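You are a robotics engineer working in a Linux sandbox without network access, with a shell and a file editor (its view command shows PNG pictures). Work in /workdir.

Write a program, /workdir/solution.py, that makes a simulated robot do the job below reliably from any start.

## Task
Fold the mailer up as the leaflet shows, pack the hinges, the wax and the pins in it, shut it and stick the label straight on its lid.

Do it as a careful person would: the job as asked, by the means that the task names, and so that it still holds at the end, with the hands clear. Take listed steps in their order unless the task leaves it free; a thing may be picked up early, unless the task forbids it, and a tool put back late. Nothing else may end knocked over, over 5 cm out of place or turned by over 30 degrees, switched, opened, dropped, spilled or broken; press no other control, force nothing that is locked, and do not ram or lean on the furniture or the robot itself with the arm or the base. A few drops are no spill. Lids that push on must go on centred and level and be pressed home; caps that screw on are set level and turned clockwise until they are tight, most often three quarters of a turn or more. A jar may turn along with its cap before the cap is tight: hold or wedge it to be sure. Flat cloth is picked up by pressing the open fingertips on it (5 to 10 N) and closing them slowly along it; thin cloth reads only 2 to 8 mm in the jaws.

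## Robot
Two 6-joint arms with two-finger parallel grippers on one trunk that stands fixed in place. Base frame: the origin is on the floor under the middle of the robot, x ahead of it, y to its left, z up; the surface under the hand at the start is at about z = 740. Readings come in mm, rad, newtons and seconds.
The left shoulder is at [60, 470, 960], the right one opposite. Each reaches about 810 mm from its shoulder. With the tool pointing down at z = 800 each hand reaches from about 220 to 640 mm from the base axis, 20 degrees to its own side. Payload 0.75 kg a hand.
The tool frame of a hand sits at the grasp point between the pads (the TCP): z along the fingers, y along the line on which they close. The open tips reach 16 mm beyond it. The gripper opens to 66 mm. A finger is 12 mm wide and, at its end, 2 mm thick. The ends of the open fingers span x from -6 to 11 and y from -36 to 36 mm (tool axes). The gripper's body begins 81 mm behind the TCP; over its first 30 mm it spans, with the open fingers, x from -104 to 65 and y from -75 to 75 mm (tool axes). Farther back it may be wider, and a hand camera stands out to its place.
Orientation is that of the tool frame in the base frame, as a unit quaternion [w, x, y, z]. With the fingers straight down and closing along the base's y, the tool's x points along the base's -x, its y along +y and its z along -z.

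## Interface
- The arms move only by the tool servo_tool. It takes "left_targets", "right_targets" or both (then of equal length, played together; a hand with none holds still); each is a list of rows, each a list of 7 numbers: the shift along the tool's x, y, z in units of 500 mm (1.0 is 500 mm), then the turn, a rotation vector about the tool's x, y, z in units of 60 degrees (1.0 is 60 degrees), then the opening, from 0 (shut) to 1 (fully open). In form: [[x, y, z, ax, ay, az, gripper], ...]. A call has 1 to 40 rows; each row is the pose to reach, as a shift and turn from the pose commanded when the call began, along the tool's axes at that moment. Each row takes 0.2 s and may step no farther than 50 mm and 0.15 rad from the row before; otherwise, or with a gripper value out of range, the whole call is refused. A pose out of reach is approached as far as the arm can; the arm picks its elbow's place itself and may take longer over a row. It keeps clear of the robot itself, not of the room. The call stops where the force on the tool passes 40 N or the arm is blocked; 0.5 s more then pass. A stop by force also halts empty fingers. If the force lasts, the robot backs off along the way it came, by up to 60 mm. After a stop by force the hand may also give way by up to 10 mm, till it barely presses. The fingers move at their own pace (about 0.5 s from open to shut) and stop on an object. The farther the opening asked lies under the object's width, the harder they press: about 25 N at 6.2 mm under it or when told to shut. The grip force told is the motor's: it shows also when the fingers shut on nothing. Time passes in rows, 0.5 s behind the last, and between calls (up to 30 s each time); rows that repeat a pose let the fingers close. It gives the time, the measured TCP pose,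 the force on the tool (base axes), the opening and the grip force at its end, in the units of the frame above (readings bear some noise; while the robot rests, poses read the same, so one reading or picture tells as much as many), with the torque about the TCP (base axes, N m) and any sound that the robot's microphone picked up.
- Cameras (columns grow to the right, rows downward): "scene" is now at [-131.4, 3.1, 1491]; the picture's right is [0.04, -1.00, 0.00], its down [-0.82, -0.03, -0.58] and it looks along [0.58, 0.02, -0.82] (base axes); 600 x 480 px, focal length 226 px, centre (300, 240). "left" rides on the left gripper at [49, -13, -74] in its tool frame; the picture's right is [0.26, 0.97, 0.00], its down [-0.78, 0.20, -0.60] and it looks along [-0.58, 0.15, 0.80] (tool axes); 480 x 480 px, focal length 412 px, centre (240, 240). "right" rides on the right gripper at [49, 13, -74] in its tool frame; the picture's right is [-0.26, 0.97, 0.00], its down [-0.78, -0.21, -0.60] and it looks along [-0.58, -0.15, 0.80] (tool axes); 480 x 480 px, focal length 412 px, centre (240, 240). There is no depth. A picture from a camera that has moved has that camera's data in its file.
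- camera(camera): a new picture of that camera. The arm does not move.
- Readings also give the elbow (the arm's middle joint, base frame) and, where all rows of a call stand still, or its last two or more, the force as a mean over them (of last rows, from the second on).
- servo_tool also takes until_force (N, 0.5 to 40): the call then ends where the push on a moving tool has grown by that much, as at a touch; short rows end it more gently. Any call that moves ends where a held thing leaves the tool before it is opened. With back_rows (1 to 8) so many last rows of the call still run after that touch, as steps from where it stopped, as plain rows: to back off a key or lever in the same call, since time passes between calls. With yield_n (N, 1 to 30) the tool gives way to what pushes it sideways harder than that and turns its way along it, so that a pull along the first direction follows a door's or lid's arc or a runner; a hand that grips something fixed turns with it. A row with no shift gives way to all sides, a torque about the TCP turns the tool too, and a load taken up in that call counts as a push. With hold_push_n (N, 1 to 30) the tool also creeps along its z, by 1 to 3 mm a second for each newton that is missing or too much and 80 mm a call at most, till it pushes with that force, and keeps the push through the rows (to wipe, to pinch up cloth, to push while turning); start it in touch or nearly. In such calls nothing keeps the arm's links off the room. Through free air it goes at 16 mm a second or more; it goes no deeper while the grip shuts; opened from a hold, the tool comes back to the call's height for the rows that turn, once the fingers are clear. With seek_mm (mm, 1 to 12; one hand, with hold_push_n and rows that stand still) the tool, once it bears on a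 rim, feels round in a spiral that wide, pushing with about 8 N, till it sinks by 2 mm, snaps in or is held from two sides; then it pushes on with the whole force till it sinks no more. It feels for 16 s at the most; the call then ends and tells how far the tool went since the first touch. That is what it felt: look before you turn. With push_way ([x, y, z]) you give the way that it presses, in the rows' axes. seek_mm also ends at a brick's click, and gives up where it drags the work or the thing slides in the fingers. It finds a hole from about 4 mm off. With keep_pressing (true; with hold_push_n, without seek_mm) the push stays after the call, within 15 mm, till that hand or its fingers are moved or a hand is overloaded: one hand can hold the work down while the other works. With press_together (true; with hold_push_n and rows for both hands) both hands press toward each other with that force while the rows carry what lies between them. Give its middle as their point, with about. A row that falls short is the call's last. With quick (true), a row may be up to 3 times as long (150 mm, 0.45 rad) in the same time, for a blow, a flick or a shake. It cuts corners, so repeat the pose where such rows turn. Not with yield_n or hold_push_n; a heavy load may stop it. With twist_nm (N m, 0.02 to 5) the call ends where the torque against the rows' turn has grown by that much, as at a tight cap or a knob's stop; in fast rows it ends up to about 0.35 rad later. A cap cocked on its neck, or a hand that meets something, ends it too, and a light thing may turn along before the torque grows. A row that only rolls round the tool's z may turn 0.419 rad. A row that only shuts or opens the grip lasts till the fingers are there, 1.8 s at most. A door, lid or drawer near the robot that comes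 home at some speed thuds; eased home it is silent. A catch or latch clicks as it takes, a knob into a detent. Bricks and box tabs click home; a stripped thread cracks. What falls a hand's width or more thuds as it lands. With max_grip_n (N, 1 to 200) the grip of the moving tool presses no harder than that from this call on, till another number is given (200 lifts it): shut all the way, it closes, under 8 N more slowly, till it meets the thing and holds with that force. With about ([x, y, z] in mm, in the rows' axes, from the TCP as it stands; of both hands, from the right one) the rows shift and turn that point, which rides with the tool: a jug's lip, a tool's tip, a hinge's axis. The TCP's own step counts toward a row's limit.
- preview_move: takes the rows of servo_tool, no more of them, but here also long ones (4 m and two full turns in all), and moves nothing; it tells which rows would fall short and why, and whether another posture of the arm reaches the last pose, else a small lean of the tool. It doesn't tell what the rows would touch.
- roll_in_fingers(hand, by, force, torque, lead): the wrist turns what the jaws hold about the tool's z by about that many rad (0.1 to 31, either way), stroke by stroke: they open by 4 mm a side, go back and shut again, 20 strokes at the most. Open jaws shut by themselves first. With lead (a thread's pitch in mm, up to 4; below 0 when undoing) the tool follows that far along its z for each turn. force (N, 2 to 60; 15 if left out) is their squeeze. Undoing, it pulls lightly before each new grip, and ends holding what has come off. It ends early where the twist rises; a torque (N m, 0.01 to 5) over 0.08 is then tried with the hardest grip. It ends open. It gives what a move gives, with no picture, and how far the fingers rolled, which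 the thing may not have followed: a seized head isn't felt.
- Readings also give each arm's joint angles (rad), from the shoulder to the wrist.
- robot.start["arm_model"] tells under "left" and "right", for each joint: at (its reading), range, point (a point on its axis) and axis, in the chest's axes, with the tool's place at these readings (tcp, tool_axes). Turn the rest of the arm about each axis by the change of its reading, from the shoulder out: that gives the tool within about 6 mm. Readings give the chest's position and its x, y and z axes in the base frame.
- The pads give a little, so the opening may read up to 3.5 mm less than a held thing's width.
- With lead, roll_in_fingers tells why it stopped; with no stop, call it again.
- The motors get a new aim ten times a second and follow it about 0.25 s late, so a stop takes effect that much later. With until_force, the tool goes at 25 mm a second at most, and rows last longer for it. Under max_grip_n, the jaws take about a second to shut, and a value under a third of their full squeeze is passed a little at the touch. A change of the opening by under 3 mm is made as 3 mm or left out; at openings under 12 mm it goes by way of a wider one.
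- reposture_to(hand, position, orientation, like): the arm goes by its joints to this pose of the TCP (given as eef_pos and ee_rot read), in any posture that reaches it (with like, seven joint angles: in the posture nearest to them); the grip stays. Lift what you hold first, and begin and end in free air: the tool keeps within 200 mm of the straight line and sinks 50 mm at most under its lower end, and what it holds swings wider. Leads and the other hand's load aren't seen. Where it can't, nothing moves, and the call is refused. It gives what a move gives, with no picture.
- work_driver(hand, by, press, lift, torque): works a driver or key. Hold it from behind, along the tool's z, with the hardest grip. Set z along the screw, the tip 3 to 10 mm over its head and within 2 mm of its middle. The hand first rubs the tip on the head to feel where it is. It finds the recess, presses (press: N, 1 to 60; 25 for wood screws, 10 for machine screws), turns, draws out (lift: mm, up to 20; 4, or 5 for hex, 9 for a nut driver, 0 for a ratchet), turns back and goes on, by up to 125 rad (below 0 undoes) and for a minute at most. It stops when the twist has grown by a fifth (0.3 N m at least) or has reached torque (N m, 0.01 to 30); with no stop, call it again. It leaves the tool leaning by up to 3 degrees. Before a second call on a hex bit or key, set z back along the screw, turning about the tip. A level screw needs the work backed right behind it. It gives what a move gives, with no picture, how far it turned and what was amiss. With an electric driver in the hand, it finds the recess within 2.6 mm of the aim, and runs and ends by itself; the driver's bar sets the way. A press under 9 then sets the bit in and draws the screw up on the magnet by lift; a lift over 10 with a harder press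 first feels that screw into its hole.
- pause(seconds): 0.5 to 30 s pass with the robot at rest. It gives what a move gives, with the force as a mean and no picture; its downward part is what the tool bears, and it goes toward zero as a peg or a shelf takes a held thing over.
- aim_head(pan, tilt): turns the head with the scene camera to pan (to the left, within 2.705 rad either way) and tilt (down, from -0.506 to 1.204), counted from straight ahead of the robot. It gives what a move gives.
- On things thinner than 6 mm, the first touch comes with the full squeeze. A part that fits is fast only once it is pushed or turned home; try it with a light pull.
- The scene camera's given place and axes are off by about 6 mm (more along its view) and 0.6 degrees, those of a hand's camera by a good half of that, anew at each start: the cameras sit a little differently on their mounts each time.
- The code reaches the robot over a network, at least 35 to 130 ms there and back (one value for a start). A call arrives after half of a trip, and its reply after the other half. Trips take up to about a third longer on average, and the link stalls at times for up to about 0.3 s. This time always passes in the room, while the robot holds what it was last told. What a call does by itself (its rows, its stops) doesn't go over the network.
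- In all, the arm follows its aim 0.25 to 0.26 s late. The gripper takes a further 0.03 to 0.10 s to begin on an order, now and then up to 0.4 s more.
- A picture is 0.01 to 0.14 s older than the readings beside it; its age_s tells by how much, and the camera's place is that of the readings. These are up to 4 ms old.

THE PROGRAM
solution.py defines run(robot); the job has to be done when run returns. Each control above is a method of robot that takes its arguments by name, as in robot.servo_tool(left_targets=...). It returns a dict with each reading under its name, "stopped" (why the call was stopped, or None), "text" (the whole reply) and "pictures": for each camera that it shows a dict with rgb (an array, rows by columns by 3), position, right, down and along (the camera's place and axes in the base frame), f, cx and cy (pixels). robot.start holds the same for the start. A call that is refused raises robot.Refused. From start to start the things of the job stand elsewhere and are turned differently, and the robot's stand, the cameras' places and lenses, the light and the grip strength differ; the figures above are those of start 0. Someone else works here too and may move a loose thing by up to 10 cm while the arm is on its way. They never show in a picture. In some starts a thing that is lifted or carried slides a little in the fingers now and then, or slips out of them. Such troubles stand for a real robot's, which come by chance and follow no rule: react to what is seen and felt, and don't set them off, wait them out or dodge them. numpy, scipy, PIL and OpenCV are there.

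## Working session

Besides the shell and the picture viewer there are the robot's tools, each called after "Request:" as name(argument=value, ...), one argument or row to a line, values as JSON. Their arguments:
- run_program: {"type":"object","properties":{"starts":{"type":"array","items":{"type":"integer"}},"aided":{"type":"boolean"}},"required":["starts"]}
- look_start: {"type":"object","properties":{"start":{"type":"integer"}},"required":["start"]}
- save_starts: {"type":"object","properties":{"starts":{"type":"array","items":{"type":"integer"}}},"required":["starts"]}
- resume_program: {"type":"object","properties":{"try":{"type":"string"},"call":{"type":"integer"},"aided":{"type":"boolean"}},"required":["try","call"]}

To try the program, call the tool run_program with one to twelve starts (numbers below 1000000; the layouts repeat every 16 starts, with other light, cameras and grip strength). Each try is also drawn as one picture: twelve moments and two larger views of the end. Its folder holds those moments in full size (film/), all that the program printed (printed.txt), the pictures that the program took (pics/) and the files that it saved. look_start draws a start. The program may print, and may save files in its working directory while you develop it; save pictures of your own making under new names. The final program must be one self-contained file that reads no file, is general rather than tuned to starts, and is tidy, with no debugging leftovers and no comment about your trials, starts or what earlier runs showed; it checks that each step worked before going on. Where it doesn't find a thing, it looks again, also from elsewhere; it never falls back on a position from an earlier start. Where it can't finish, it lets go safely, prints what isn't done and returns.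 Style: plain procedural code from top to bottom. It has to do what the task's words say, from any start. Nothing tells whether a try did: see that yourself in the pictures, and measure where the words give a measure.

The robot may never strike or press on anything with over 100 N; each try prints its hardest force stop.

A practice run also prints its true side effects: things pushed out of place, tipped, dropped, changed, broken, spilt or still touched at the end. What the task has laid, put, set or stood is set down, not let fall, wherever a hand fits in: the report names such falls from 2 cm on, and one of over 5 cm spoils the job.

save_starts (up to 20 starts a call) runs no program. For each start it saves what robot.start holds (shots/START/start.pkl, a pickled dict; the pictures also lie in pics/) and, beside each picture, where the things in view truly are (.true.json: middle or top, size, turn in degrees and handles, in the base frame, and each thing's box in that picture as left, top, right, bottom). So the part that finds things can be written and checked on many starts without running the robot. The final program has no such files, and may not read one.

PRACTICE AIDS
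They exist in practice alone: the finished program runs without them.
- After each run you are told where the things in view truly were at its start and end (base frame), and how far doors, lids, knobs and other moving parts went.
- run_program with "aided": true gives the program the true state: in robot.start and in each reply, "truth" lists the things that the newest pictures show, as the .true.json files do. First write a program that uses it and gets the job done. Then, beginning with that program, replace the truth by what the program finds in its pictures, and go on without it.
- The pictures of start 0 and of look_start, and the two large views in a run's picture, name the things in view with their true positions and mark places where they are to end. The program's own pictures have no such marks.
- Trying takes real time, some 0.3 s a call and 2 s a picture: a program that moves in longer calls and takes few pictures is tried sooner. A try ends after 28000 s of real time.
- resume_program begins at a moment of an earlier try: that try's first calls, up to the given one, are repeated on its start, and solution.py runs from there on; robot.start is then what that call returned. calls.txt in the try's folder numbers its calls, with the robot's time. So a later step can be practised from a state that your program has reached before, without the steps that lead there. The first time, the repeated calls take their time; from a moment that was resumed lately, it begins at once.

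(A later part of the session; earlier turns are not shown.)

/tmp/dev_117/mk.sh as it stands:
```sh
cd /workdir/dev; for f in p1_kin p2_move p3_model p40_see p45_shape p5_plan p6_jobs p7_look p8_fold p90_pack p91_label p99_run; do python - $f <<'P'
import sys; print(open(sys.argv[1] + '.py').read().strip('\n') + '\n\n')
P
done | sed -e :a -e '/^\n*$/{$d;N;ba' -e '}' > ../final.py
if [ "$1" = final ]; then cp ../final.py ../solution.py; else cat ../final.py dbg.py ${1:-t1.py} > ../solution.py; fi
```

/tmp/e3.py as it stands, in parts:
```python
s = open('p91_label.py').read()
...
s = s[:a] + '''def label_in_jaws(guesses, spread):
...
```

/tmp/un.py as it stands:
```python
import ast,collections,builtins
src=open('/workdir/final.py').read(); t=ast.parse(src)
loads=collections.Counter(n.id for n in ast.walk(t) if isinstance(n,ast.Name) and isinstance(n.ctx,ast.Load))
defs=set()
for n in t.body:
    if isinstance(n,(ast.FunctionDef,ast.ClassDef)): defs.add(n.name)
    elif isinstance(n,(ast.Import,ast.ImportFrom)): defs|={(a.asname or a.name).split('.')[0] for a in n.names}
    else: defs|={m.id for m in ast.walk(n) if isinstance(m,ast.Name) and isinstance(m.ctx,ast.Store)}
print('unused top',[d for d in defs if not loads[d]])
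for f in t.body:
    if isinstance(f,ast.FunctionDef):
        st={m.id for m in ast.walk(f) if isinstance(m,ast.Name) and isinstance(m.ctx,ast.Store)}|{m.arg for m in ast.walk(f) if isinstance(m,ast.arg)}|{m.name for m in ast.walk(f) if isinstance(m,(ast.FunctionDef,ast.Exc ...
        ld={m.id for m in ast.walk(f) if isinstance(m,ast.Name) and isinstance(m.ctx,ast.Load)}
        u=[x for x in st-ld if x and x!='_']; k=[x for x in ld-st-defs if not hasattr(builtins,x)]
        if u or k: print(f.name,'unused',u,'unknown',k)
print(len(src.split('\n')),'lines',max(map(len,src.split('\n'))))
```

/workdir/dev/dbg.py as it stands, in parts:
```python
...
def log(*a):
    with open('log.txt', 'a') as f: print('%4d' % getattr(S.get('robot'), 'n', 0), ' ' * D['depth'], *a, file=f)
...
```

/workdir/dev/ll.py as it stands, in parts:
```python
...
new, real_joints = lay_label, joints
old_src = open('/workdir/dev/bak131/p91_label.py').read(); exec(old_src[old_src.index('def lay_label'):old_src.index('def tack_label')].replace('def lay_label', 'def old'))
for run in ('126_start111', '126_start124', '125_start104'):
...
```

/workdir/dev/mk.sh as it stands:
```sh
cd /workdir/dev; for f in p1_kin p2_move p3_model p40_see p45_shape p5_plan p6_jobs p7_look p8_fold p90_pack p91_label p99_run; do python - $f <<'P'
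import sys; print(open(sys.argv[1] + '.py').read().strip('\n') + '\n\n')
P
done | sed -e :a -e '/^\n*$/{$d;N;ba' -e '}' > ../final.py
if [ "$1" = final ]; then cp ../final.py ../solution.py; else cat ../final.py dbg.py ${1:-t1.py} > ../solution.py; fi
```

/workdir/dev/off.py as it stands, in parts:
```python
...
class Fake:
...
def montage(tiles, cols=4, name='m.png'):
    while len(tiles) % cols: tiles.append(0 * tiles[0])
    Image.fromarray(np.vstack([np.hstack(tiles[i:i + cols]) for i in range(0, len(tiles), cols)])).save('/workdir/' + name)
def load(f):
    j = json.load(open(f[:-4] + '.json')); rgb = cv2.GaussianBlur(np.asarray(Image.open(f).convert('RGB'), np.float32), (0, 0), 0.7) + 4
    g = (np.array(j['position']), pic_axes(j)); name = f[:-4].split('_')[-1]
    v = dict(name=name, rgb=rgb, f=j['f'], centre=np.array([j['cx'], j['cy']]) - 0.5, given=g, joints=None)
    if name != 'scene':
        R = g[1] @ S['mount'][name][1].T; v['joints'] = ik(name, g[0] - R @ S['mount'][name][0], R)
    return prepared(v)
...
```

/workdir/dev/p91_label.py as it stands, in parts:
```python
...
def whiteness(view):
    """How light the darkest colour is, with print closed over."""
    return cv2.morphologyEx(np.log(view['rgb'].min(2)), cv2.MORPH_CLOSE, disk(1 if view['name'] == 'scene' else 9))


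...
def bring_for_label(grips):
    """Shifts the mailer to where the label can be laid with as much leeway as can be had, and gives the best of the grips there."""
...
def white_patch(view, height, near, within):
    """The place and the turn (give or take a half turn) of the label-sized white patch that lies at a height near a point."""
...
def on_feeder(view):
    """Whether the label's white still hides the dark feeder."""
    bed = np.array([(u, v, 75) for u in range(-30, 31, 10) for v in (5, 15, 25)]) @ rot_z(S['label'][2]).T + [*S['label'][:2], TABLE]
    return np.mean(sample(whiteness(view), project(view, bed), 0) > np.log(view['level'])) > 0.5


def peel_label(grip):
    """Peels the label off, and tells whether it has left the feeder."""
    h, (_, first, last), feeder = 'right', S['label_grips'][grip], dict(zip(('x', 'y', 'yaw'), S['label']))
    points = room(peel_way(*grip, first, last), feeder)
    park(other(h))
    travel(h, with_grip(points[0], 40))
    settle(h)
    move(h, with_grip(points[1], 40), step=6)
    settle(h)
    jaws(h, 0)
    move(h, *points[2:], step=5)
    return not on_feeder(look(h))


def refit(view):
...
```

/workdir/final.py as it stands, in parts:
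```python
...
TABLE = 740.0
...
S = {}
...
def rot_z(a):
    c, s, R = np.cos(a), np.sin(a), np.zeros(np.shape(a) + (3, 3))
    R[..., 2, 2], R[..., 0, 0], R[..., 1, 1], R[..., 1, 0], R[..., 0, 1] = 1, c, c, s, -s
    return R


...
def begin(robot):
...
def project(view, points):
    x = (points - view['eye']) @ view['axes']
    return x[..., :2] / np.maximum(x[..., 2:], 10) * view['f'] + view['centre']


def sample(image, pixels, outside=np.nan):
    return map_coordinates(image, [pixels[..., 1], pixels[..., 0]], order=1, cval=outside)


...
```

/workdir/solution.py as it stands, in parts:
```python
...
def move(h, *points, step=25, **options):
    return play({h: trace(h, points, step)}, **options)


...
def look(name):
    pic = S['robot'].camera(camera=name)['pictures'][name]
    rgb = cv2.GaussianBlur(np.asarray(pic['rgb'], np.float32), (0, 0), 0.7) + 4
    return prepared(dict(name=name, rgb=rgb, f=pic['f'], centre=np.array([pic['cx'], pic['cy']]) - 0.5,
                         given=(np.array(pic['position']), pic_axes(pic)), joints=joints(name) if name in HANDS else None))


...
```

View /workdir/m.png

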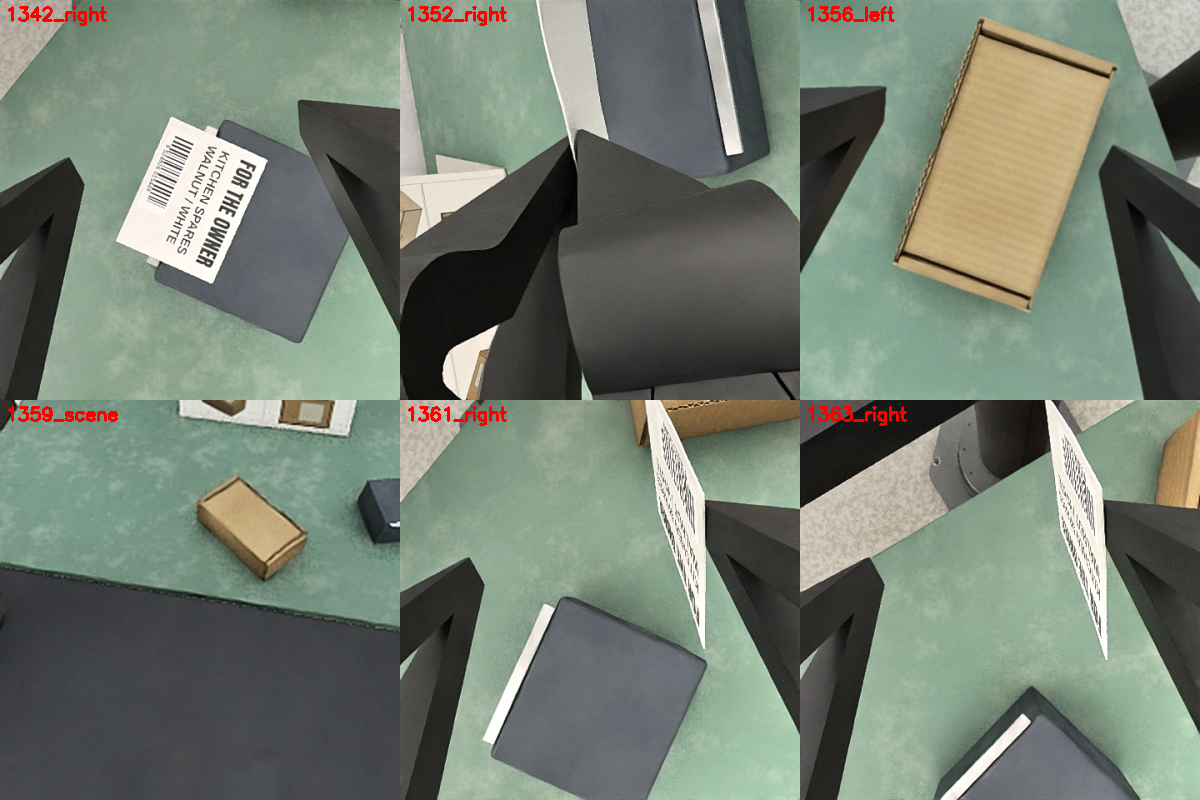

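```bash
cd /workdir && cat dev/off.py && grep -n "label_grip\|has_label" solution.py && sed -n '/^def park/,/^def /p;/^def has_label/,/^def /p;/^def went_well/,/^def /p;/^def look(/,/^def /p;/^def look_down/,/^def /p;/^def insist/,/^def /p' solution.py; sed -n '1335,1365p' runs/132_start167/calls.txt | cut -c1-200; tail -20 runs/132_start167/printed.txt
```

```text
import pickle, sys, time, json, glob
exec(open('/workdir/solution.py').read())
from PIL import Image
class Fake:
    Refused = KeyboardInterrupt
    def __init__(s, n): s.start = pickle.load(open(f'/workdir/shots/{n}/start.pkl', 'rb')); s.pics = s.start['pictures']
    def camera(s, camera): return dict(s.start, pictures=s.pics)
def true_things(n): return {t['name']: t for c in ('left', 'right', 'scene') for t in json.load(open(f'/workdir/shots/{n}/pics/000_{c}.true.json'))['things']}
def fake_heights(n):
    begin(Fake(n)); T = S['T'] = true_things(n); m = T['mailer']
    S['box'] = dict({k: 0.0 for k in PANELS}, x=m['centre'][0], y=m['centre'][1], yaw=np.radians(m['yaw']))
    view = look('scene'); map_things(view); H = np.zeros(MAP_X.shape, np.float32)
    def put(c, size, yaw, h):
        P = np.array([(a * size[0] / 2, b * size[1] / 2, 0) for a, b in ((1, 1), (1, -1), (-1, -1), (-1, 1))]) @ rot_z(np.radians(yaw)).T + [c[0], c[1], 0]
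        cv2.fillPoly(H, [np.round(cells(P)).astype(np.int32)], h)
    table, card = table_and_card(view)
    for k in ('hinges', 'wax', 'pins'): put(T[k]['centre'], T[k]['size'], T[k]['yaw'], T[k]['size'][2])
    L = T['label']; d = rot_z(np.radians(L['yaw']))[:, 1]
    put(L['centre'] + 48 * d, (120, 118), L['yaw'], 76); put(L['centre'], (90, 70), L['yaw'], 76)
    white = cv2.morphologyEx(((from_above(view, view['light']) > 140) & ~table & ~card & (MAP_X > 560) & (H == 0) & (np.abs(MAP_Y - 100) < 420)).astype(np.uint8), cv2.MORPH_OPEN, np.ones((3, 3)))
    k, lab, st, _ = cv2.connectedComponentsWithStats(white)
    for i in range(1, k):
        if st[i, 4] > 600:
            hull = cv2.convexHull(np.argwhere(lab == i)[:, ::-1].astype(np.int32)); cv2.fillPoly(H, [hull], 300)
            x0 = MAP_X[lab == i].min()
            if x0 < 800: H[(MAP_X > x0 + 10) & (MAP_Y > -50) & (MAP_Y < 300)] = 300
    S['heights'] = cv2.dilate(H, disk(2))
    return view
def draw(im, box, col):
    for k, sh in SHAPES.items():
        R, p = placed(k, box); cv2.polylines(im, [np.round(cells(np.c_[sh, np.zeros(len(sh))] @ R.T + p)).astype(np.int32)], True, col, 1)
def montage(tiles, cols=4, name='m.png'):
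    while len(tiles) % cols: tiles.append(0 * tiles[0])
    Image.fromarray(np.vstack([np.hstack(tiles[i:i + cols]) for i in range(0, len(tiles), cols)])).save('/workdir/' + name)
def load(f):
    j = json.load(open(f[:-4] + '.json')); rgb = cv2.GaussianBlur(np.asarray(Image.open(f).convert('RGB'), np.float32), (0, 0), 0.7) + 4
    g = (np.array(j['position']), pic_axes(j)); name = f[:-4].split('_')[-1]
    v = dict(name=name, rgb=rgb, f=j['f'], centre=np.array([j['cx'], j['cy']]) - 0.5, given=g, joints=None)
    if name != 'scene':
        R = g[1] @ S['mount'][name][1].T; v['joints'] = ik(name, g[0] - R @ S['mount'][name][0], R)
    return prepared(v)
def overlay(v, box, col=(255, 0, 0), im=None):
    im = np.ascontiguousarray(v['rgb'].clip(0, 255).astype(np.uint8)) if im is None else im
    for k, sh in SHAPES.items():
        R, p = placed(k, box); cv2.polylines(im, [np.round(project(v, np.c_[sh, np.zeros(len(sh))] @ R.T + p).clip(-3000, 3000) * 16).astype(np.int32)], True, col, 1, cv2.LINE_AA, 4)
    return im
class NoRobot: start = None; Refused = KeyboardInterrupt
def log(*a): print(*a)

def pic_of(run, n):
    folder = glob.glob('/workdir/runs/%s*' % run)[0]
    calls = [int(l.split()[0]) for l in open(folder + '/calls.txt') if 'camera' in l]
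    pics = sorted(glob.glob(folder + '/pics/*.png'), key=lambda f: int(f.split('/')[-1].split('_')[0]))[3:]
    return pics[calls.index(n)]
153:             seen={panel: 0.0 for panel in PANELS}, outcomes=[], fast=[], label_grip=None, bumped=False,
323:def has_label(h):
324:    return h == 'right' and S['label_grip'] is not None
328:    home = at([230, 480 * SIDE[h], 1060], DOWN, grip=float(not has_label(h)))
342:                    jaws(h, 0 if has_label(h) else min(S['reply'][h + '_gripper_width'] + 12, 66))
1321:        holds += [(kind, {h: points}, strain(h, points[0][:, None], points[1][:, None])) for h in S['trained'] if not has_label(h)]
1441:        choices = {hand: viewpoints(hand, [spot('floor', 0, 15), points.mean(0)] + middles, (290, 400), 50) for hand in S['trained'] if not has_label(hand)}
2112:def label_grips():
2149:    return tuple(lay_job(grip, leeway) for grip in S['label_grips'])
2160:        return min(grips, key=lambda grip: S['label_grips'][grip][0] + max(job_strain(jobs[grip], here())[0], 0.5) ** 3)
2190:                S['label_grips'] = label_grips()
2203:    h, (_, first, last), feeder = 'right', S['label_grips'][grip], dict(zip(('x', 'y', 'yaw'), S['label']))
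2338:    if not has_label('right') or on_feeder(look('scene')):
2339:        S['label_grip'] = None
2341:        grip = bring_for_label(S['label_grips'])
2344:        S['label_grip'] = grip
2346:        bring_for_label([S['label_grip']])
2347:    lay_label(S['label_grip'])
2348:    tack_label(S['label_grip'])
2359:    S['label_grip'] = None
2403:    S['label_grip'] = None
def has_label(h):
    return h == 'right' and S['label_grip'] is not None


def park(h):
def park(h):
    home = at([230, 480 * SIDE[h], 1060], DOWN, grip=float(not has_label(h)))
    if np.linalg.norm(aimed(h)[0] - home[0]) > 25:
        travel(h, home)


def back_out():
def went_well(action, *arguments):
    """After a bump, both hands back out."""
    try:
        action(*arguments)
        return True
    except (Bumped, S['robot'].Refused) as reason:
        print('Backing out:', reason)
        back_out()
        return False


# Panels of the blank: parent, a point of the crease (u, v), the way away from the crease, and the panel's length.
PANELS = {'front': ('floor', (0, -54), (0, -1), 55), 'back': ('floor', (0, 54), (0, 1), 55),
          'lid': ('back', (0, 109), (0, 1), 104.5), 'tuck': ('lid', (0, 213.5), (0, 1), 48.5)}
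for end, sign in (('-', -1), ('+', 1)):
    PANELS.update({'front ear' + end: ('front', (95 * sign, -75), (sign, 0), 48), 'back ear' + end: ('back', (95 * sign, 75), (sign, 0), 48),
                   'outer' + end: ('floor', (98 * sign, 0), (sign, 0), 55), 'top' + end: ('outer' + end, (153 * sign, 0), (sign, 0), 7),
                   'inner' + end: ('top' + end, (160 * sign, 0), (sign, 0), 52), 'wing' + end: ('lid', (87 * sign, 173), (sign, 0), 46)})


def placed(panel, box=None):
def look(name):
    pic = S['robot'].camera(camera=name)['pictures'][name]
    rgb = cv2.GaussianBlur(np.asarray(pic['rgb'], np.float32), (0, 0), 0.7) + 4
    return prepared(dict(name=name, rgb=rgb, f=pic['f'], centre=np.array([pic['cx'], pic['cy']]) - 0.5,
                         given=(np.array(pic['position']), pic_axes(pic)), joints=joints(name) if name in HANDS else None))


def prepared(view):
def look_down(h, target, distance):
    """A picture of a point from as nearly straight above as the hand can get."""
    offset, axes = S['mount'][h]
    ways = [(frame(lean(azimuth, elevation, 0)[:, 2], rot_z(np.radians(spin))[:, 0]) @ axes.T, (90 - elevation) / 40)
            for spin in range(0, 360, 20) for azimuth, elevation in [(0, 90)] + [(a, e) for e in (78, 66, 54) for a in range(0, 360, 45)]]
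    R = np.array([R for R, _ in ways])
    p = target - distance * R @ axes[:, 2] - R @ offset
    near = cKDTree(rims(S['box'])[0]).query(p[:, None] + np.vstack([BODY, TIP + [0, 35, 0], TIP - [0, 35, 0]]) @ R.swapaxes(1, 2))[0].min(1) < 40
    strains = strain(h, p[:, None], R[:, None]) + 9 * near
    k = np.argmin(np.where(strains < 0.95, np.maximum(strains, 0.5) + [price for _, price in ways] + 0.05 * np.abs(ik(h, p, R) - S['aim'][h]).max(1), 99 + strains))
    return look_from(h, p[k], R[k]) if strains[k] < 0.95 else look(h)


def find_in_scene(turns, within):
def insist(action, *arguments):
    """Goes at a thing anew after a bump."""
    for _ in range(3):
        if went_well(action, *arguments):
            return
        if S['trained']:
            locate()
    raise Failed('a hand keeps bumping into something')


def with_push(point, push):
Next step: fold back (back)
Next step: pinch up (tuck)
Next step: fold front (front)
Next step: pinch up (front)
Next step: pinch up (front)
Backing out: stopped in row 4 (left hand): the force on the tool passed its limit at 40 N (the readings are from after the stop); the commanded pose is now the measured one
Next step: pinch up (inner-, inner+)
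Next step: pinch up (inner-)
Next step: fold ear (back ear-, front ear-, back ear+, front ear+)
Next step: fold ear (front ear-, back ear+, front ear+)
Next step: fold ear (back ear+, front ear+)
Next step: fold ear (front ear+)
Next step: roll side (-, +)
Next step: square up (front, back)
Next step: roll side (+)
Next step: fold wing (wing-, wing+)
Next step: fold wing (wing-)
Next step: fold tuck (tuck)
Next step: tuck in (lid)
Not done, from this step on: the label cannot be found on its feeder
```

```bash
cd /workdir && sed -n '/^def run(/,$p' solution.py; sed -n '/^def travel/,/^def /p;/^def sample/,/^def /p;/^def project/,/^def /p;/^def locate/,/^def /p;/^def bring(/,/^def /p' solution.py; wc solution.py
```

```text
def run(robot):
    begin(robot)
    S['box'] = dict(S['seen'], x=420.0, y=100.0, yaw=0.0)
    try:
        insist(calibrate, 'left')
        insist(clear_table)
        if len(blank_views('right')[0]) < 100:
            locate()
            insist(bring, [middle_job()], [[pinch_ways('tuck')], back_job()])
        insist(calibrate, 'right')
        insist(find_label)
        locate()
        work('the back wall does not stand', lambda: under(70, 'back'), fold_back)
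        work('the back wall leans out', lambda: under(81, 'back'), fold_back, 1, needed=False)
        work('the front wall does not stand', lambda: under(70, 'front'), fold_front)
        work('the front wall leans out', lambda: under(84, 'front'), fold_front, 2, needed=False)
        lift_flaps('inner-', 'inner+')
        work('an ear does not stay in', lambda: under(65, 'back ear-', 'front ear-', 'back ear+', 'front ear+'), fold_ear, 10)
        work('a side wall does not lock', unrolled, roll_side, 7)
        S['fast'] = ['front', 'back', 'outer-', 'outer+']
        S['box'].update({panel: 90.0 for panel in S['fast']})
        work('a wing of the lid stands out', lambda: under(88, 'wing-', 'wing+'), fold_wing, 5, needed=False)
        work('a wing of the lid does not stay in', lambda: under(84, 'wing-', 'wing+'), fold_wing)
        for name in SLOTS:
            insist(pack, name)
        locate()
        work('the tuck flap does not stay bent', lambda: under(48, 'tuck'), fold_tuck)
        work('the lid does not stay shut', lambda: under(78, 'lid'), tuck_in)
        insist(press_lid)
        locate()
        work('the lid does not go home', lambda: under(82, 'lid'), press_lid, 2)
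        stick_label()
        print('Done: the mailer is folded, packed, shut and labelled.')
    except (Failed, Bumped, robot.Refused) as reason:
        print('Not done, from this step on:', reason)
    S['label_grip'] = None
    back_out()
def travel(h, *points, lift=None, step=25, **options):
    """Rises till the hand is over all that is near, crosses by turning the joints, and comes down through the way points."""
    # An overload can change a hand's command without a stop being told.
    if np.linalg.norm(fk(h, joints(h))[0] - fk(h, S['aim'][h])[0]) > 6.5:
        take_stock(h)
    height = max(card_points()[:, 2].max() + 25, TABLE + 110)
    lift = lift or (lambda p, R: height - (p + np.vstack([BODY, TIP]) @ R.T)[:, 2].min())
    first, *poses = zip(*crossing(h, aimed(h), points[0], lift, S['aim'][h]))
    clear = at(*first[:2], np.zeros(3))
    if h in S['unsure']:
        move(h, clear)
        set_anew(h, true_ik(h, *first[:2], S['aim'][h]))
    grip = S['grip'][h] if points[0][2] is None else points[0][2]
    rows = trace(h, [clear], 30) + [(true_ik(h, *pose), grip, np.zeros(3), np.zeros(6)) for pose in poses]
    return play({h: rows + trace(h, points, step, rows[-1])}, **options)


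def has_label(h):
def project(view, points):
    x = (points - view['eye']) @ view['axes']
    return x[..., :2] / np.maximum(x[..., 2:], 10) * view['f'] + view['centre']


def sample(image, pixels, outside=np.nan):
def sample(image, pixels, outside=np.nan):
    return map_coordinates(image, [pixels[..., 1], pixels[..., 0]], order=1, cval=outside)


def seen_from(view, box):
def locate():
    if not any(went_well(look_over) for _ in range(3)):
        raise Failed('a hand keeps bumping into something')


def insist(action, *arguments):
def bring(jobs, later=(), also=(), limit=0.93):
    """Sees to it that the mailer lies where one of the jobs can be done, and those in also; after a bump, with more ease. Gives that job's number."""
    limit, failures = 0.6 if S['bumped'] else limit, []
    for slides in range(17):
        strains = [job_strain(job, here())[0] for job in jobs]
        if slides == 16 or max([min(strains)] + [job_strain(job, here())[0] for job in also if slides < 8]) < limit:
            break
        for h in HANDS:
            park(h)
        map_things(look('scene'))
        path = route(jobs, later, also)
        hold = (gap(path[0], path[-1]) > 1.5 or min(strains) > 0.93 + 0.02 * slides) and len(path) > 1 and plan_slide(path, failures)
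        if not hold:
            break
        limit = 0.93 if slide(path, hold, failures) else 0.6
    S['bumped'] = False
    if min(strains) > 1.2:
        raise Failed('the mailer cannot be brought to a place for the next step')
    return int(np.argmin(strains))


def work(what, left, action, tries=4, needed=True):
  2404  16924 120873 solution.py
```

```bash
cd /workdir && ls runs/132_start167; tail -32 runs/132_start167/calls.txt | cut -c1-220; sed -n '/^def prepared/,/^def /p;/^def back_out/,/^def /p;/^def begin/,/^def /p' solution.py; ls runs/132_start167/pics | tail -30; cat runs/132_start167/pics/1352_right.json
```

```text
calls.txt
film
film.png
pics
printed.txt
solution.py
1279 3580.2 s servo_tool
1280 3581.0 s servo_tool
1281 3582.0 s servo_tool
1282 3582.7 s servo_tool
1283 3584.5 s servo_tool
1284 3585.3 s servo_tool
1285 3586.2 s servo_tool
1286 3594.8 s servo_tool
1287 3600.6 s servo_tool
1288 3600.7 s camera
1289 3607.3 s servo_tool
1290 3616.0 s servo_tool
1291 3617.4 s servo_tool
1292 3617.5 s camera
1293 3626.2 s servo_tool
1294 3627.6 s servo_tool
1295 3627.7 s camera
1296 3634.4 s servo_tool
1297 3634.4 s camera
1298 3637.0 s servo_tool
1299 3637.1 s camera
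1300 3641.2 s servo_tool
1301 3641.3 s camera
1302 3644.8 s servo_tool
1303 3644.9 s camera
1304 3647.7 s servo_tool
1305 3647.8 s camera
1306 3651.9 s servo_tool
1307 3652.0 s camera
1308 3652.8 s servo_tool
1309 3655.0 s servo_tool
1310 3662.0 s servo_tool
def begin(robot):
    S.update(robot=robot, reply=robot.start, cal={'scene': np.zeros(6)}, places=[], clicks=0, unsure=set(), trained=[], pinched=[], items={},
             seen={panel: 0.0 for panel in PANELS}, outcomes=[], fast=[], label_grip=None, bumped=False,
             green={name: np.array([-0.18, -0.1]) for name in PRIOR}, warmth={name: [] for name in PRIOR},
             dice=np.random.default_rng(1), sent={}, aim={}, grip={}, push={}, way={}, trim={}, bent={}, mount={})
    for h in HANDS:
        p, R = read_pose(robot.start, h)
        pic = robot.start['pictures'][h]
        S['cal'][h] = np.zeros(18)
        S['grip'][h], S['way'][h], S['trim'][h] = 1.0, np.zeros(6), np.zeros(6)
        S['mount'][h] = (R.T @ (pic['position'] - p), R.T @ pic_axes(pic))
        take_stock(h)


def take_stock(h):
def back_out():
    """Both hands let go (but not of the label), draw back the way they point, and park."""
    S['bumped'] = True
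    for h in sorted(HANDS, key=lambda hand: -where(hand)[2]):
        for _ in range(3):
            try:
                p, R = true_fk(h, joints(h))
                S['trim'][h] = np.zeros(6)
                if p[2] < TABLE + 220:
                    jaws(h, 0 if has_label(h) else min(S['reply'][h + '_gripper_width'] + 12, 66))
                    move(h, at(p - 3 * R[:, 2], R, np.zeros(3)), at(p - 60 * R[:, 2] + 20 * UP, R, np.zeros(3)), step=12)
                park(h)
                break
            except (Bumped, S['robot'].Refused):
                pass


def went_well(action, *arguments):
def prepared(view):
    """Adds the camera's real pose, and each pixel's lightness, redness, blueness and brownness, on a scale from the table's green to the card's brown."""
    name = view['name']
    view['eye'], view['axes'] = camera_pose(view, S['cal'][name])
    view['light'], tint = view['rgb'].mean(2), np.log(view['rgb'][..., ::2] / view['rgb'][..., 1:2])
    light = from_above(view, view['light'])
    near = (np.abs(MAP_X - 480) < 200) & (np.abs(MAP_Y - 130) < 560) & (light > 70)
    above, view['level'] = from_above(view, tint)[near], np.median(light[near]) if near.any() else 130
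    green = above[(above[:, 0] < -0.06) & (above[:, 1] < 0.12)]
    if len(green) > 150:
        S['green'][name] = np.median(green, 0)
    warmth = (above - S['green'][name]) @ [1, -1]
    if (warmth > 0.27).sum() > 1200 and len(S['warmth'][name]) < 7:
        S['warmth'][name].append(np.median(warmth[warmth > 0.27]))
    view['red'], view['blue'] = np.moveaxis(tint - S['green'][name], -1, 0) * 0.53 / np.median(S['warmth'][name] or [0.53])
    view['brown'] = 2 * view['red'] - view['blue']
    return view


def project(view, points):
865_left.json
865_left.png
867_left.json
867_left.png
869_scene.json
869_scene.png
882_left.json
882_left.png
884_left.json
884_left.png
886_left.json
886_left.png
896_left.json
896_left.png
898_left.json
898_left.png
900_left.json
900_left.png
959_left.json
959_left.png
961_left.json
961_left.png
963_left.json
963_left.png
965_scene.json
965_scene.png
978_left.json
978_left.png
980_left.json
980_left.png
{"position": [342.5, -285.2, 990.7], "right": [-0.7642, 0.0174, -0.6447], "down": [-0.1565, 0.9648, 0.2117], "along": [0.6256, 0.2627, -0.7346], "f": 412.4, "cx": 240.0, "cy": 240.0, "age_s": 0.027}
```

```bash
cd /workdir && cat > dev/peelchk.py <<'E'
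exec(open('/workdir/dev/off.py').read())
begin(Fake(0))
import os
def pics(folder): return sorted(glob.glob(folder + '/pics/*.png'), key=lambda f: int(f.split('/')[-1].split('_')[0]))
def feeder_from(v):
    T = v['eye'] + v['axes'][:, 2] * (TABLE + 75 - v['eye'][2]) / v['axes'][2, 2]
    place = white_patch(v, 75, T[:2], 130)
    if place is None: return None
    sides = [np.nanmean(sample(v['light'], project(v, np.array([(u, w, 75) for u in (-30, 0, 30)]) @ rot_z(place[2]).T + [*place[:2], TABLE]))) for w in (-50, 50)]
    return np.r_[place[:2], place[2] + np.pi * (sides[0] < sides[1])]
v = load('runs/132_start167/pics/1342_right.png'); S['label'] = feeder_from(v); print(S['label'], TABLE)
tiles = []
for f in ('1342_right', '1352_right', '1359_scene'):
    v = load('runs/132_start167/pics/%s.png' % f)
    bed = np.array([(u, w, 75) for u in range(-30, 31, 10) for w in (5, 15, 25)]) @ rot_z(S['label'][2]).T + [*S['label'][:2], TABLE]
    px = project(v, bed); print(f, v['level'], np.exp(sample(whiteness(v), px, 0)).round(), on_feeder(v))
    im = np.ascontiguousarray(v['rgb'].clip(0, 255).astype(np.uint8))
    for p in px: cv2.circle(im, tuple(np.round(p).astype(int).tolist()), 2, (255, 0, 0), -1)
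    tiles.append(cv2.resize(im, (480, 480)))
montage(tiles, 3)
E
python dev/peelchk.py
```

```text
[ 413.87158203 -300.23855591    5.00384576] 740.0
1342_right 145.66081 [248. 249. 245. 248. 248. 251. 249. 248. 245. 247. 249. 251. 250. 249.
 251. 249. 250. 242. 249. 248. 245.] True
1352_right 97.43483 [102. 101. 103. 108. 103. 104. 107. 101. 100. 103.  97.  98. 106.  94.
  95. 109.  94.  93. 108.  92.  96.] True
1359_scene 141.45508 [86. 84. 82. 90. 88. 87. 88. 87. 88. 85. 86. 87. 82. 84. 86. 81. 83. 84.
 81. 84. 83.] False
```

View /workdir/m.png

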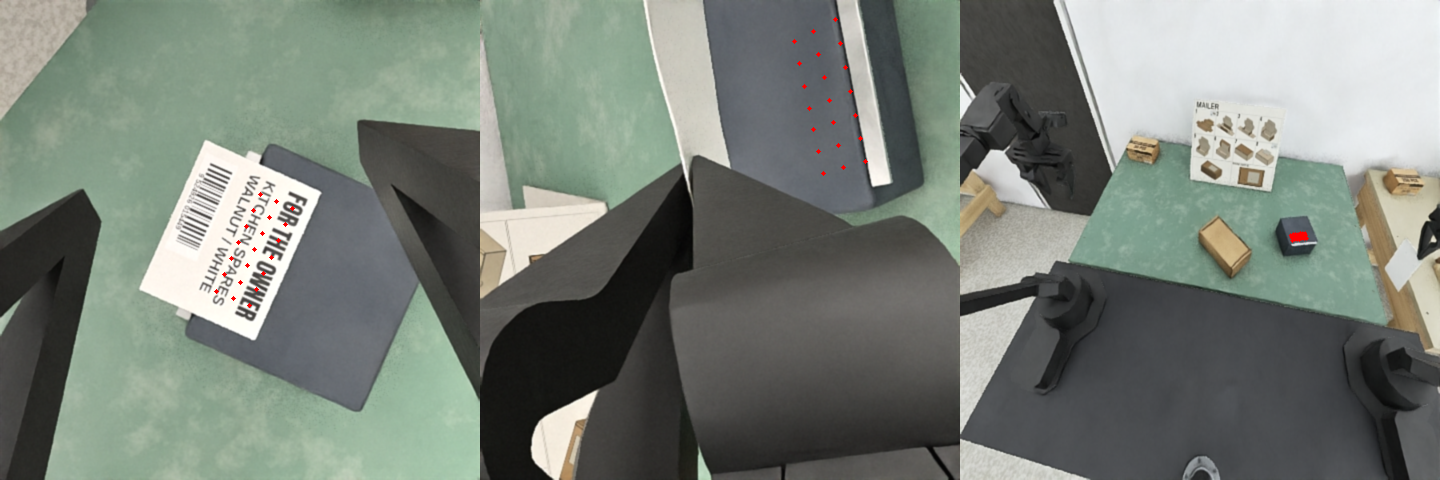

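```bash
cd /workdir && cat > dev/peelchk2.py <<'E'
exec(open('/workdir/dev/peelchk.py').read().split("v = load('runs/132")[0])
tiles = []
for folder in sorted(glob.glob('runs/13[12]_start*')) + sorted(glob.glob('runs/127_start*')):
    begin(Fake(0))
    P = pics(folder); R = [f for f in P[int(len(P) * 0.6):] if f.endswith('_right.png')]
    for a, b in list(zip(R, R[1:]))[::-1]:
        j = json.load(open(a[:-4] + '.json'))
        if j['position'][1] > -100 or j['along'][2] > -0.75: continue
        v = load(a); lab = feeder_from(v)
        if lab is None: continue
        S['label'] = lab
        bed = np.array([(u, w, 75) for u in range(-30, 31, 10) for w in (5, 15, 25)]) @ rot_z(S['label'][2]).T + [*S['label'][:2], TABLE]
        k = P.index(a); sc = [f for f in P[:k] if f.endswith('scene.png')][-1]
        sc2 = [f for f in P[P.index(b):] if f.endswith('scene.png')]
        out = []
        for f in [a, b, sc] + sc2[:1]:
            v = load(f); w = whiteness(v); val = np.exp(np.median(sample(w, project(v, bed), 0)))
            out.append('%s bed %3.0f lvl %3.0f max %3.0f' % (f.split('/')[-1][:-4].split('_')[1], val, v['level'], np.exp(w.max())))
            if f == b:
                im = np.ascontiguousarray(v['rgb'].clip(0, 255).astype(np.uint8))
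                for p in project(v, bed): cv2.circle(im, tuple(np.round(p).astype(int).tolist()), 3, (255, 0, 0), -1)
                tiles.append(cv2.resize(im, (200, 200)))
        print(folder[5:], ' | '.join(out)); break
montage(tiles, 7)
E
python dev/peelchk2.py
```

```text
131_start144 right bed 239 lvl 143 max 253 | right bed  92 lvl 107 max 256 | scene bed 221 lvl 136 max 244
131_start145 right bed 226 lvl 133 max 242 | right bed  88 lvl  95 max 245 | scene bed 248 lvl 152 max 259
131_start146 right bed 230 lvl 127 max 250 | right bed  65 lvl  86 max 227 | scene bed 201 lvl 118 max 235
131_start147 right bed 227 lvl 126 max 240 | right bed  63 lvl 129 max 235 | scene bed 243 lvl 134 max 259
131_start148 right bed 232 lvl 119 max 245 | right bed  59 lvl 134 max 235 | scene bed 201 lvl 112 max 239
131_start149 right bed 242 lvl 149 max 253 | right bed 100 lvl 104 max 248 | scene bed 232 lvl 149 max 259
131_start150 right bed 250 lvl 140 max 259 | right bed  75 lvl 130 max 219 | scene bed 228 lvl 127 max 251
131_start151 right bed 239 lvl 148 max 247 | right bed 106 lvl 114 max 243 | scene bed 219 lvl 153 max 247
131_start152 right bed 258 lvl 156 max 259 | right bed  53 lvl 139 max 240 | scene bed 232 lvl 143 max 256
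131_start153 right bed 234 lvl 134 max 254 | right bed  77 lvl  90 max 258 | scene bed 215 lvl 129 max 247
131_start154 right bed 249 lvl 146 max 258 | right bed  86 lvl 129 max 257 | scene bed 216 lvl 135 max 250
131_start155 right bed 215 lvl 111 max 238 | right bed  51 lvl 131 max 238 | scene bed 220 lvl 115 max 249
132_start156 right bed 232 lvl 135 max 239 | right bed  82 lvl  96 max 228 | scene bed 192 lvl 111 max 207
132_start157 right bed 247 lvl 142 max 257 | right bed  33 lvl 112 max 251 | scene bed 236 lvl 144 max 251
132_start158 right bed 240 lvl 144 max 250 | right bed 106 lvl 108 max 256 | scene bed 255 lvl 166 max 259
132_start159 right bed 234 lvl 140 max 243 | right bed  89 lvl 109 max 249 | scene bed 215 lvl 131 max 236
132_start160 right bed 232 lvl 117 max 251 | right bed  62 lvl  77 max 241 | scene bed 210 lvl 107 max 230
132_start161 right bed 213 lvl 121 max 227 | right bed  73 lvl  93 max 238 | scene bed 206 lvl 117 max 223
132_start162 right bed 244 lvl 143 max 256 | right bed  80 lvl  91 max 238 | scene bed 223 lvl 124 max 244
132_start163 right bed 210 lvl 128 max 219 | right bed 221 lvl 124 max 234 | scene bed 107 lvl 119 max 245
132_start164 right bed 258 lvl 155 max 259 | right bed  92 lvl 105 max 256 | scene bed 242 lvl 153 max 256
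132_start165 right bed 259 lvl 149 max 259 | right bed  77 lvl  97 max 251 | scene bed 205 lvl 114 max 228
132_start166 right bed 224 lvl 126 max 237 | right bed  87 lvl 112 max 256 | scene bed 238 lvl 157 max 251
132_start167 right bed 249 lvl 146 max 257 | right bed 101 lvl  97 max 253 | scene bed 236 lvl 141 max 256 | scene bed  85 lvl 141 max 247
127_start130 right bed 259 lvl 163 max 259 | right bed  99 lvl  97 max 258 | scene bed 249 lvl 150 max 259
127_start131 right bed 240 lvl 135 max 256 | right bed  80 lvl 119 max 256 | scene bed 213 lvl 141 max 228
127_start132 right bed 230 lvl 127 max 248 | right bed  76 lvl 132 max 227 | scene bed 223 lvl 123 max 249
127_start133 right bed 225 lvl 123 max 243 | right bed  80 lvl 132 max 247 | scene bed 230 lvl 121 max 254
127_start134 right bed 204 lvl 118 max 215 | right bed  71 lvl 118 max 197 | scene bed 237 lvl 142 max 259
127_start135 right bed 239 lvl 123 max 257 | right bed  71 lvl 102 max 251 | scene bed 210 lvl 111 max 233
127_start137 right bed 226 lvl 139 max 234 | right bed 100 lvl 100 max 250 | scene bed 230 lvl 135 max 252
127_start138 right bed 238 lvl 137 max 252 | right bed  75 lvl 126 max 239 | scene bed 183 lvl 121 max 233
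127_start139 right bed 240 lvl 133 max 254 | right bed  54 lvl 130 max 219 | scene bed 198 lvl 116 max 217
127_start143 right bed 214 lvl 108 max 234 | right bed  64 lvl 115 max 211 | scene bed 177 lvl 101 max 228
```

View /workdir/m.png

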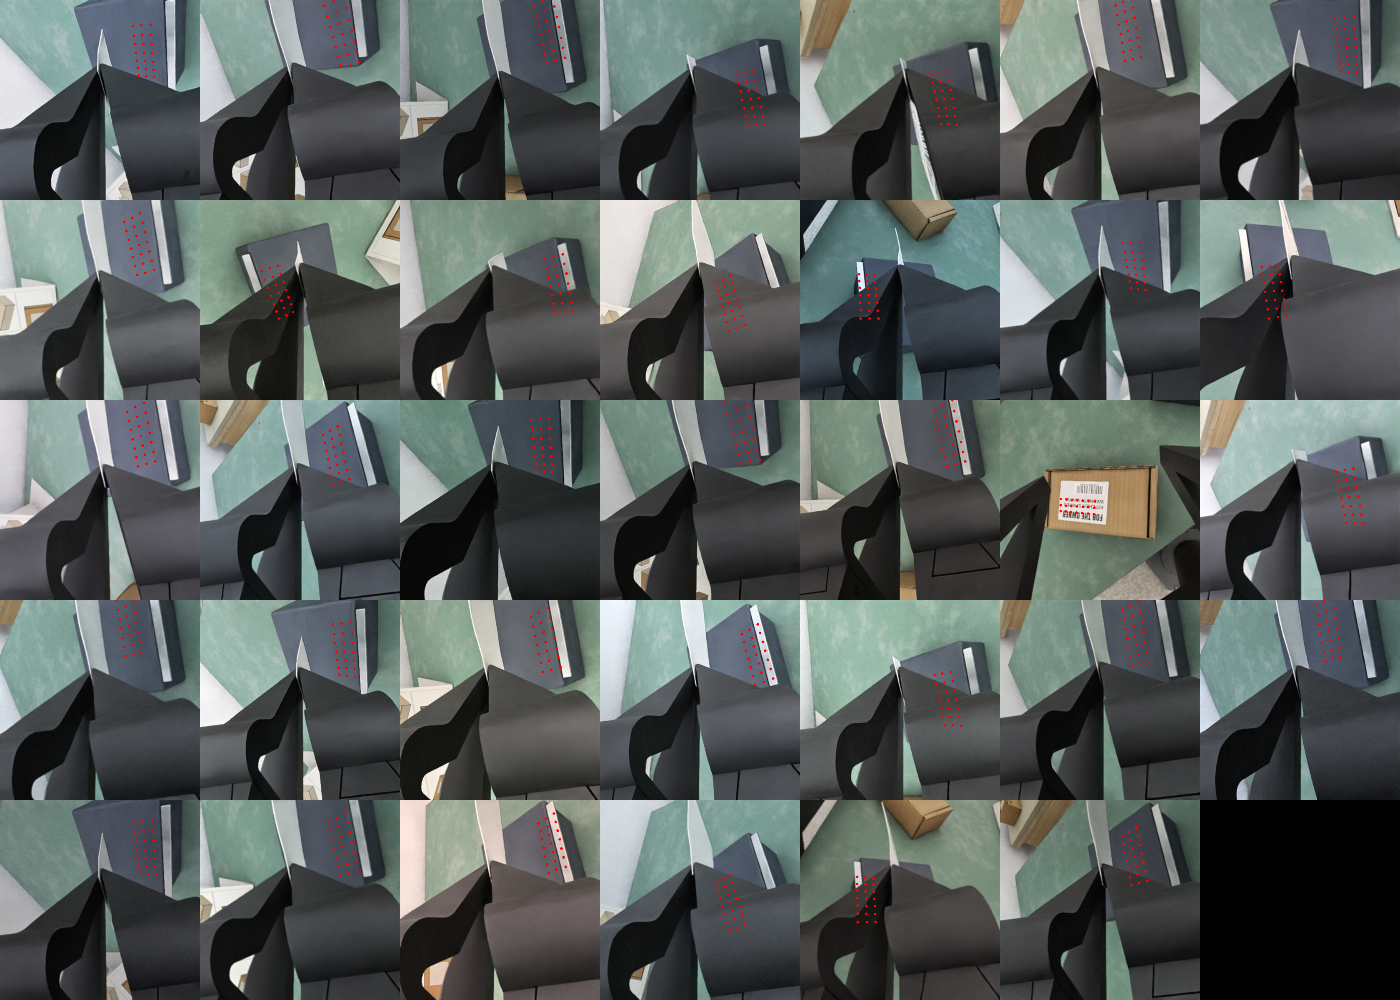

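```bash
cd /workdir/dev && cat ed.py && cat > /tmp/e1.py <<'E'
from ed import edit
import re
s = open('p91_label.py').read()
def rep(a, b):
    global s
    assert s.count(a) == 1, a
    s = s.replace(a, b)
rep("""    return np.mean(sample(whiteness(view), project(view, bed), 0) > np.log(view['level'])) > 0.5
""", """    white = whiteness(view)
    return np.median(sample(white, project(view, bed), 0)) > white.max() - 0.5
""")
rep('''    """Peels the label off, and tells whether it has left the feeder."""''', '''    """Peels the label off, and tells whether it has left the feeder. The jaws stay shut either way."""''')
rep("""    move(h, *points[2:], step=5)
    return not on_feeder(look(h))
""", """    move(h, *points[2:], step=5)
    S['label_grip'] = grip
    return not on_feeder(look(h))
""")
rep("""        grip = bring_for_label(S['label_grips'])
        if not peel_label(grip):
            return
        S['label_grip'] = grip
""", """        if not peel_label(bring_for_label(S['label_grips'])):
            return
""")
open('p91_label.py', 'w').write(s)
E
PYTHONPATH=. python /tmp/e1.py && cd .. && sh dev/mk.sh final && diff solution.py dev/bak132/solution_final.py; grep -n "'level'" solution.py; python /tmp/un.py; for f in runs/132_start*/printed.txt runs/131_start*/printed.txt; do echo $f; grep -B1 "Backing out" $f | cut -c1-110; done
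```

```text
def edit(name, pairs):
    s = open('/workdir/dev/' + name).read()
    for a, b in pairs:
        if isinstance(a, tuple):
            i = s.index(a[0]); j = s.index(a[1], i) if a[1] else len(s); s = s[:i] + b + s[j:]
        else:
            assert a in s, (name, a); s = s.replace(a, b)
    open('/workdir/dev/' + name, 'w').write(s)
2198,2199c2198
<     white = whiteness(view)
<     return np.median(sample(white, project(view, bed), 0)) > white.max() - 0.5
---
>     return np.mean(sample(whiteness(view), project(view, bed), 0) > np.log(view['level'])) > 0.5
2203c2202
<     """Peels the label off, and tells whether it has left the feeder. The jaws stay shut either way."""
---
>     """Peels the label off, and tells whether it has left the feeder."""
2213d2211
<     S['label_grip'] = grip
2343c2341,2342
<         if not peel_label(bring_for_label(S['label_grips'])):
---
>         grip = bring_for_label(S['label_grips'])
>         if not peel_label(grip):
2344a2344
>         S['label_grip'] = grip
467:    above, view['level'] = from_above(view, tint)[near], np.median(light[near]) if near.any() else 130
680:    red, blue, shade = view['red'], view['blue'], np.maximum(np.log(view['level'] / view['light']), 0)
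unused top ['run']
2405 lines 195
runs/132_start156/printed.txt
runs/132_start157/printed.txt
runs/132_start158/printed.txt
runs/132_start159/printed.txt
Next step: pinch up (front)
Backing out: stopped in row 5 (left hand): the force on the tool passed its limit at 40 N (the readings are fr
runs/132_start160/printed.txt
runs/132_start161/printed.txt
runs/132_start162/printed.txt
Next step: pinch up (front)
Backing out: stopped in row 12 (left hand): the force on the tool passed its limit at 40 N (the readings are f
runs/132_start163/printed.txt
runs/132_start164/printed.txt
runs/132_start165/printed.txt
runs/132_start166/printed.txt
runs/132_start167/printed.txt
Next step: pinch up (front)
Backing out: stopped in row 4 (left hand): the force on the tool passed its limit at 40 N (the readings are fr
runs/131_start144/printed.txt
runs/131_start145/printed.txt
runs/131_start146/printed.txt
Next step: pinch up (front)
Backing out: stopped in row 12 (left hand): the force on the tool passed its limit at 40 N (the readings are f
runs/131_start147/printed.txt
Next step: pinch up (front)
Backing out: stopped in row 12 (left hand): the force on the tool passed its limit at 40 N (the readings are f
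runs/131_start148/printed.txt
runs/131_start149/printed.txt
runs/131_start150/printed.txt
Next step: pinch up (front)
Backing out: stopped in row 13 (left hand): the force on the tool passed its limit at 40 N (the readings are f
runs/131_start151/printed.txt
runs/131_start152/printed.txt
Next step: square up (back)
Backing out: stopped in row 1 (left hand): the force on the tool passed its limit at 40 N (the readings are fr
runs/131_start153/printed.txt
runs/131_start154/printed.txt
runs/131_start155/printed.txt
```

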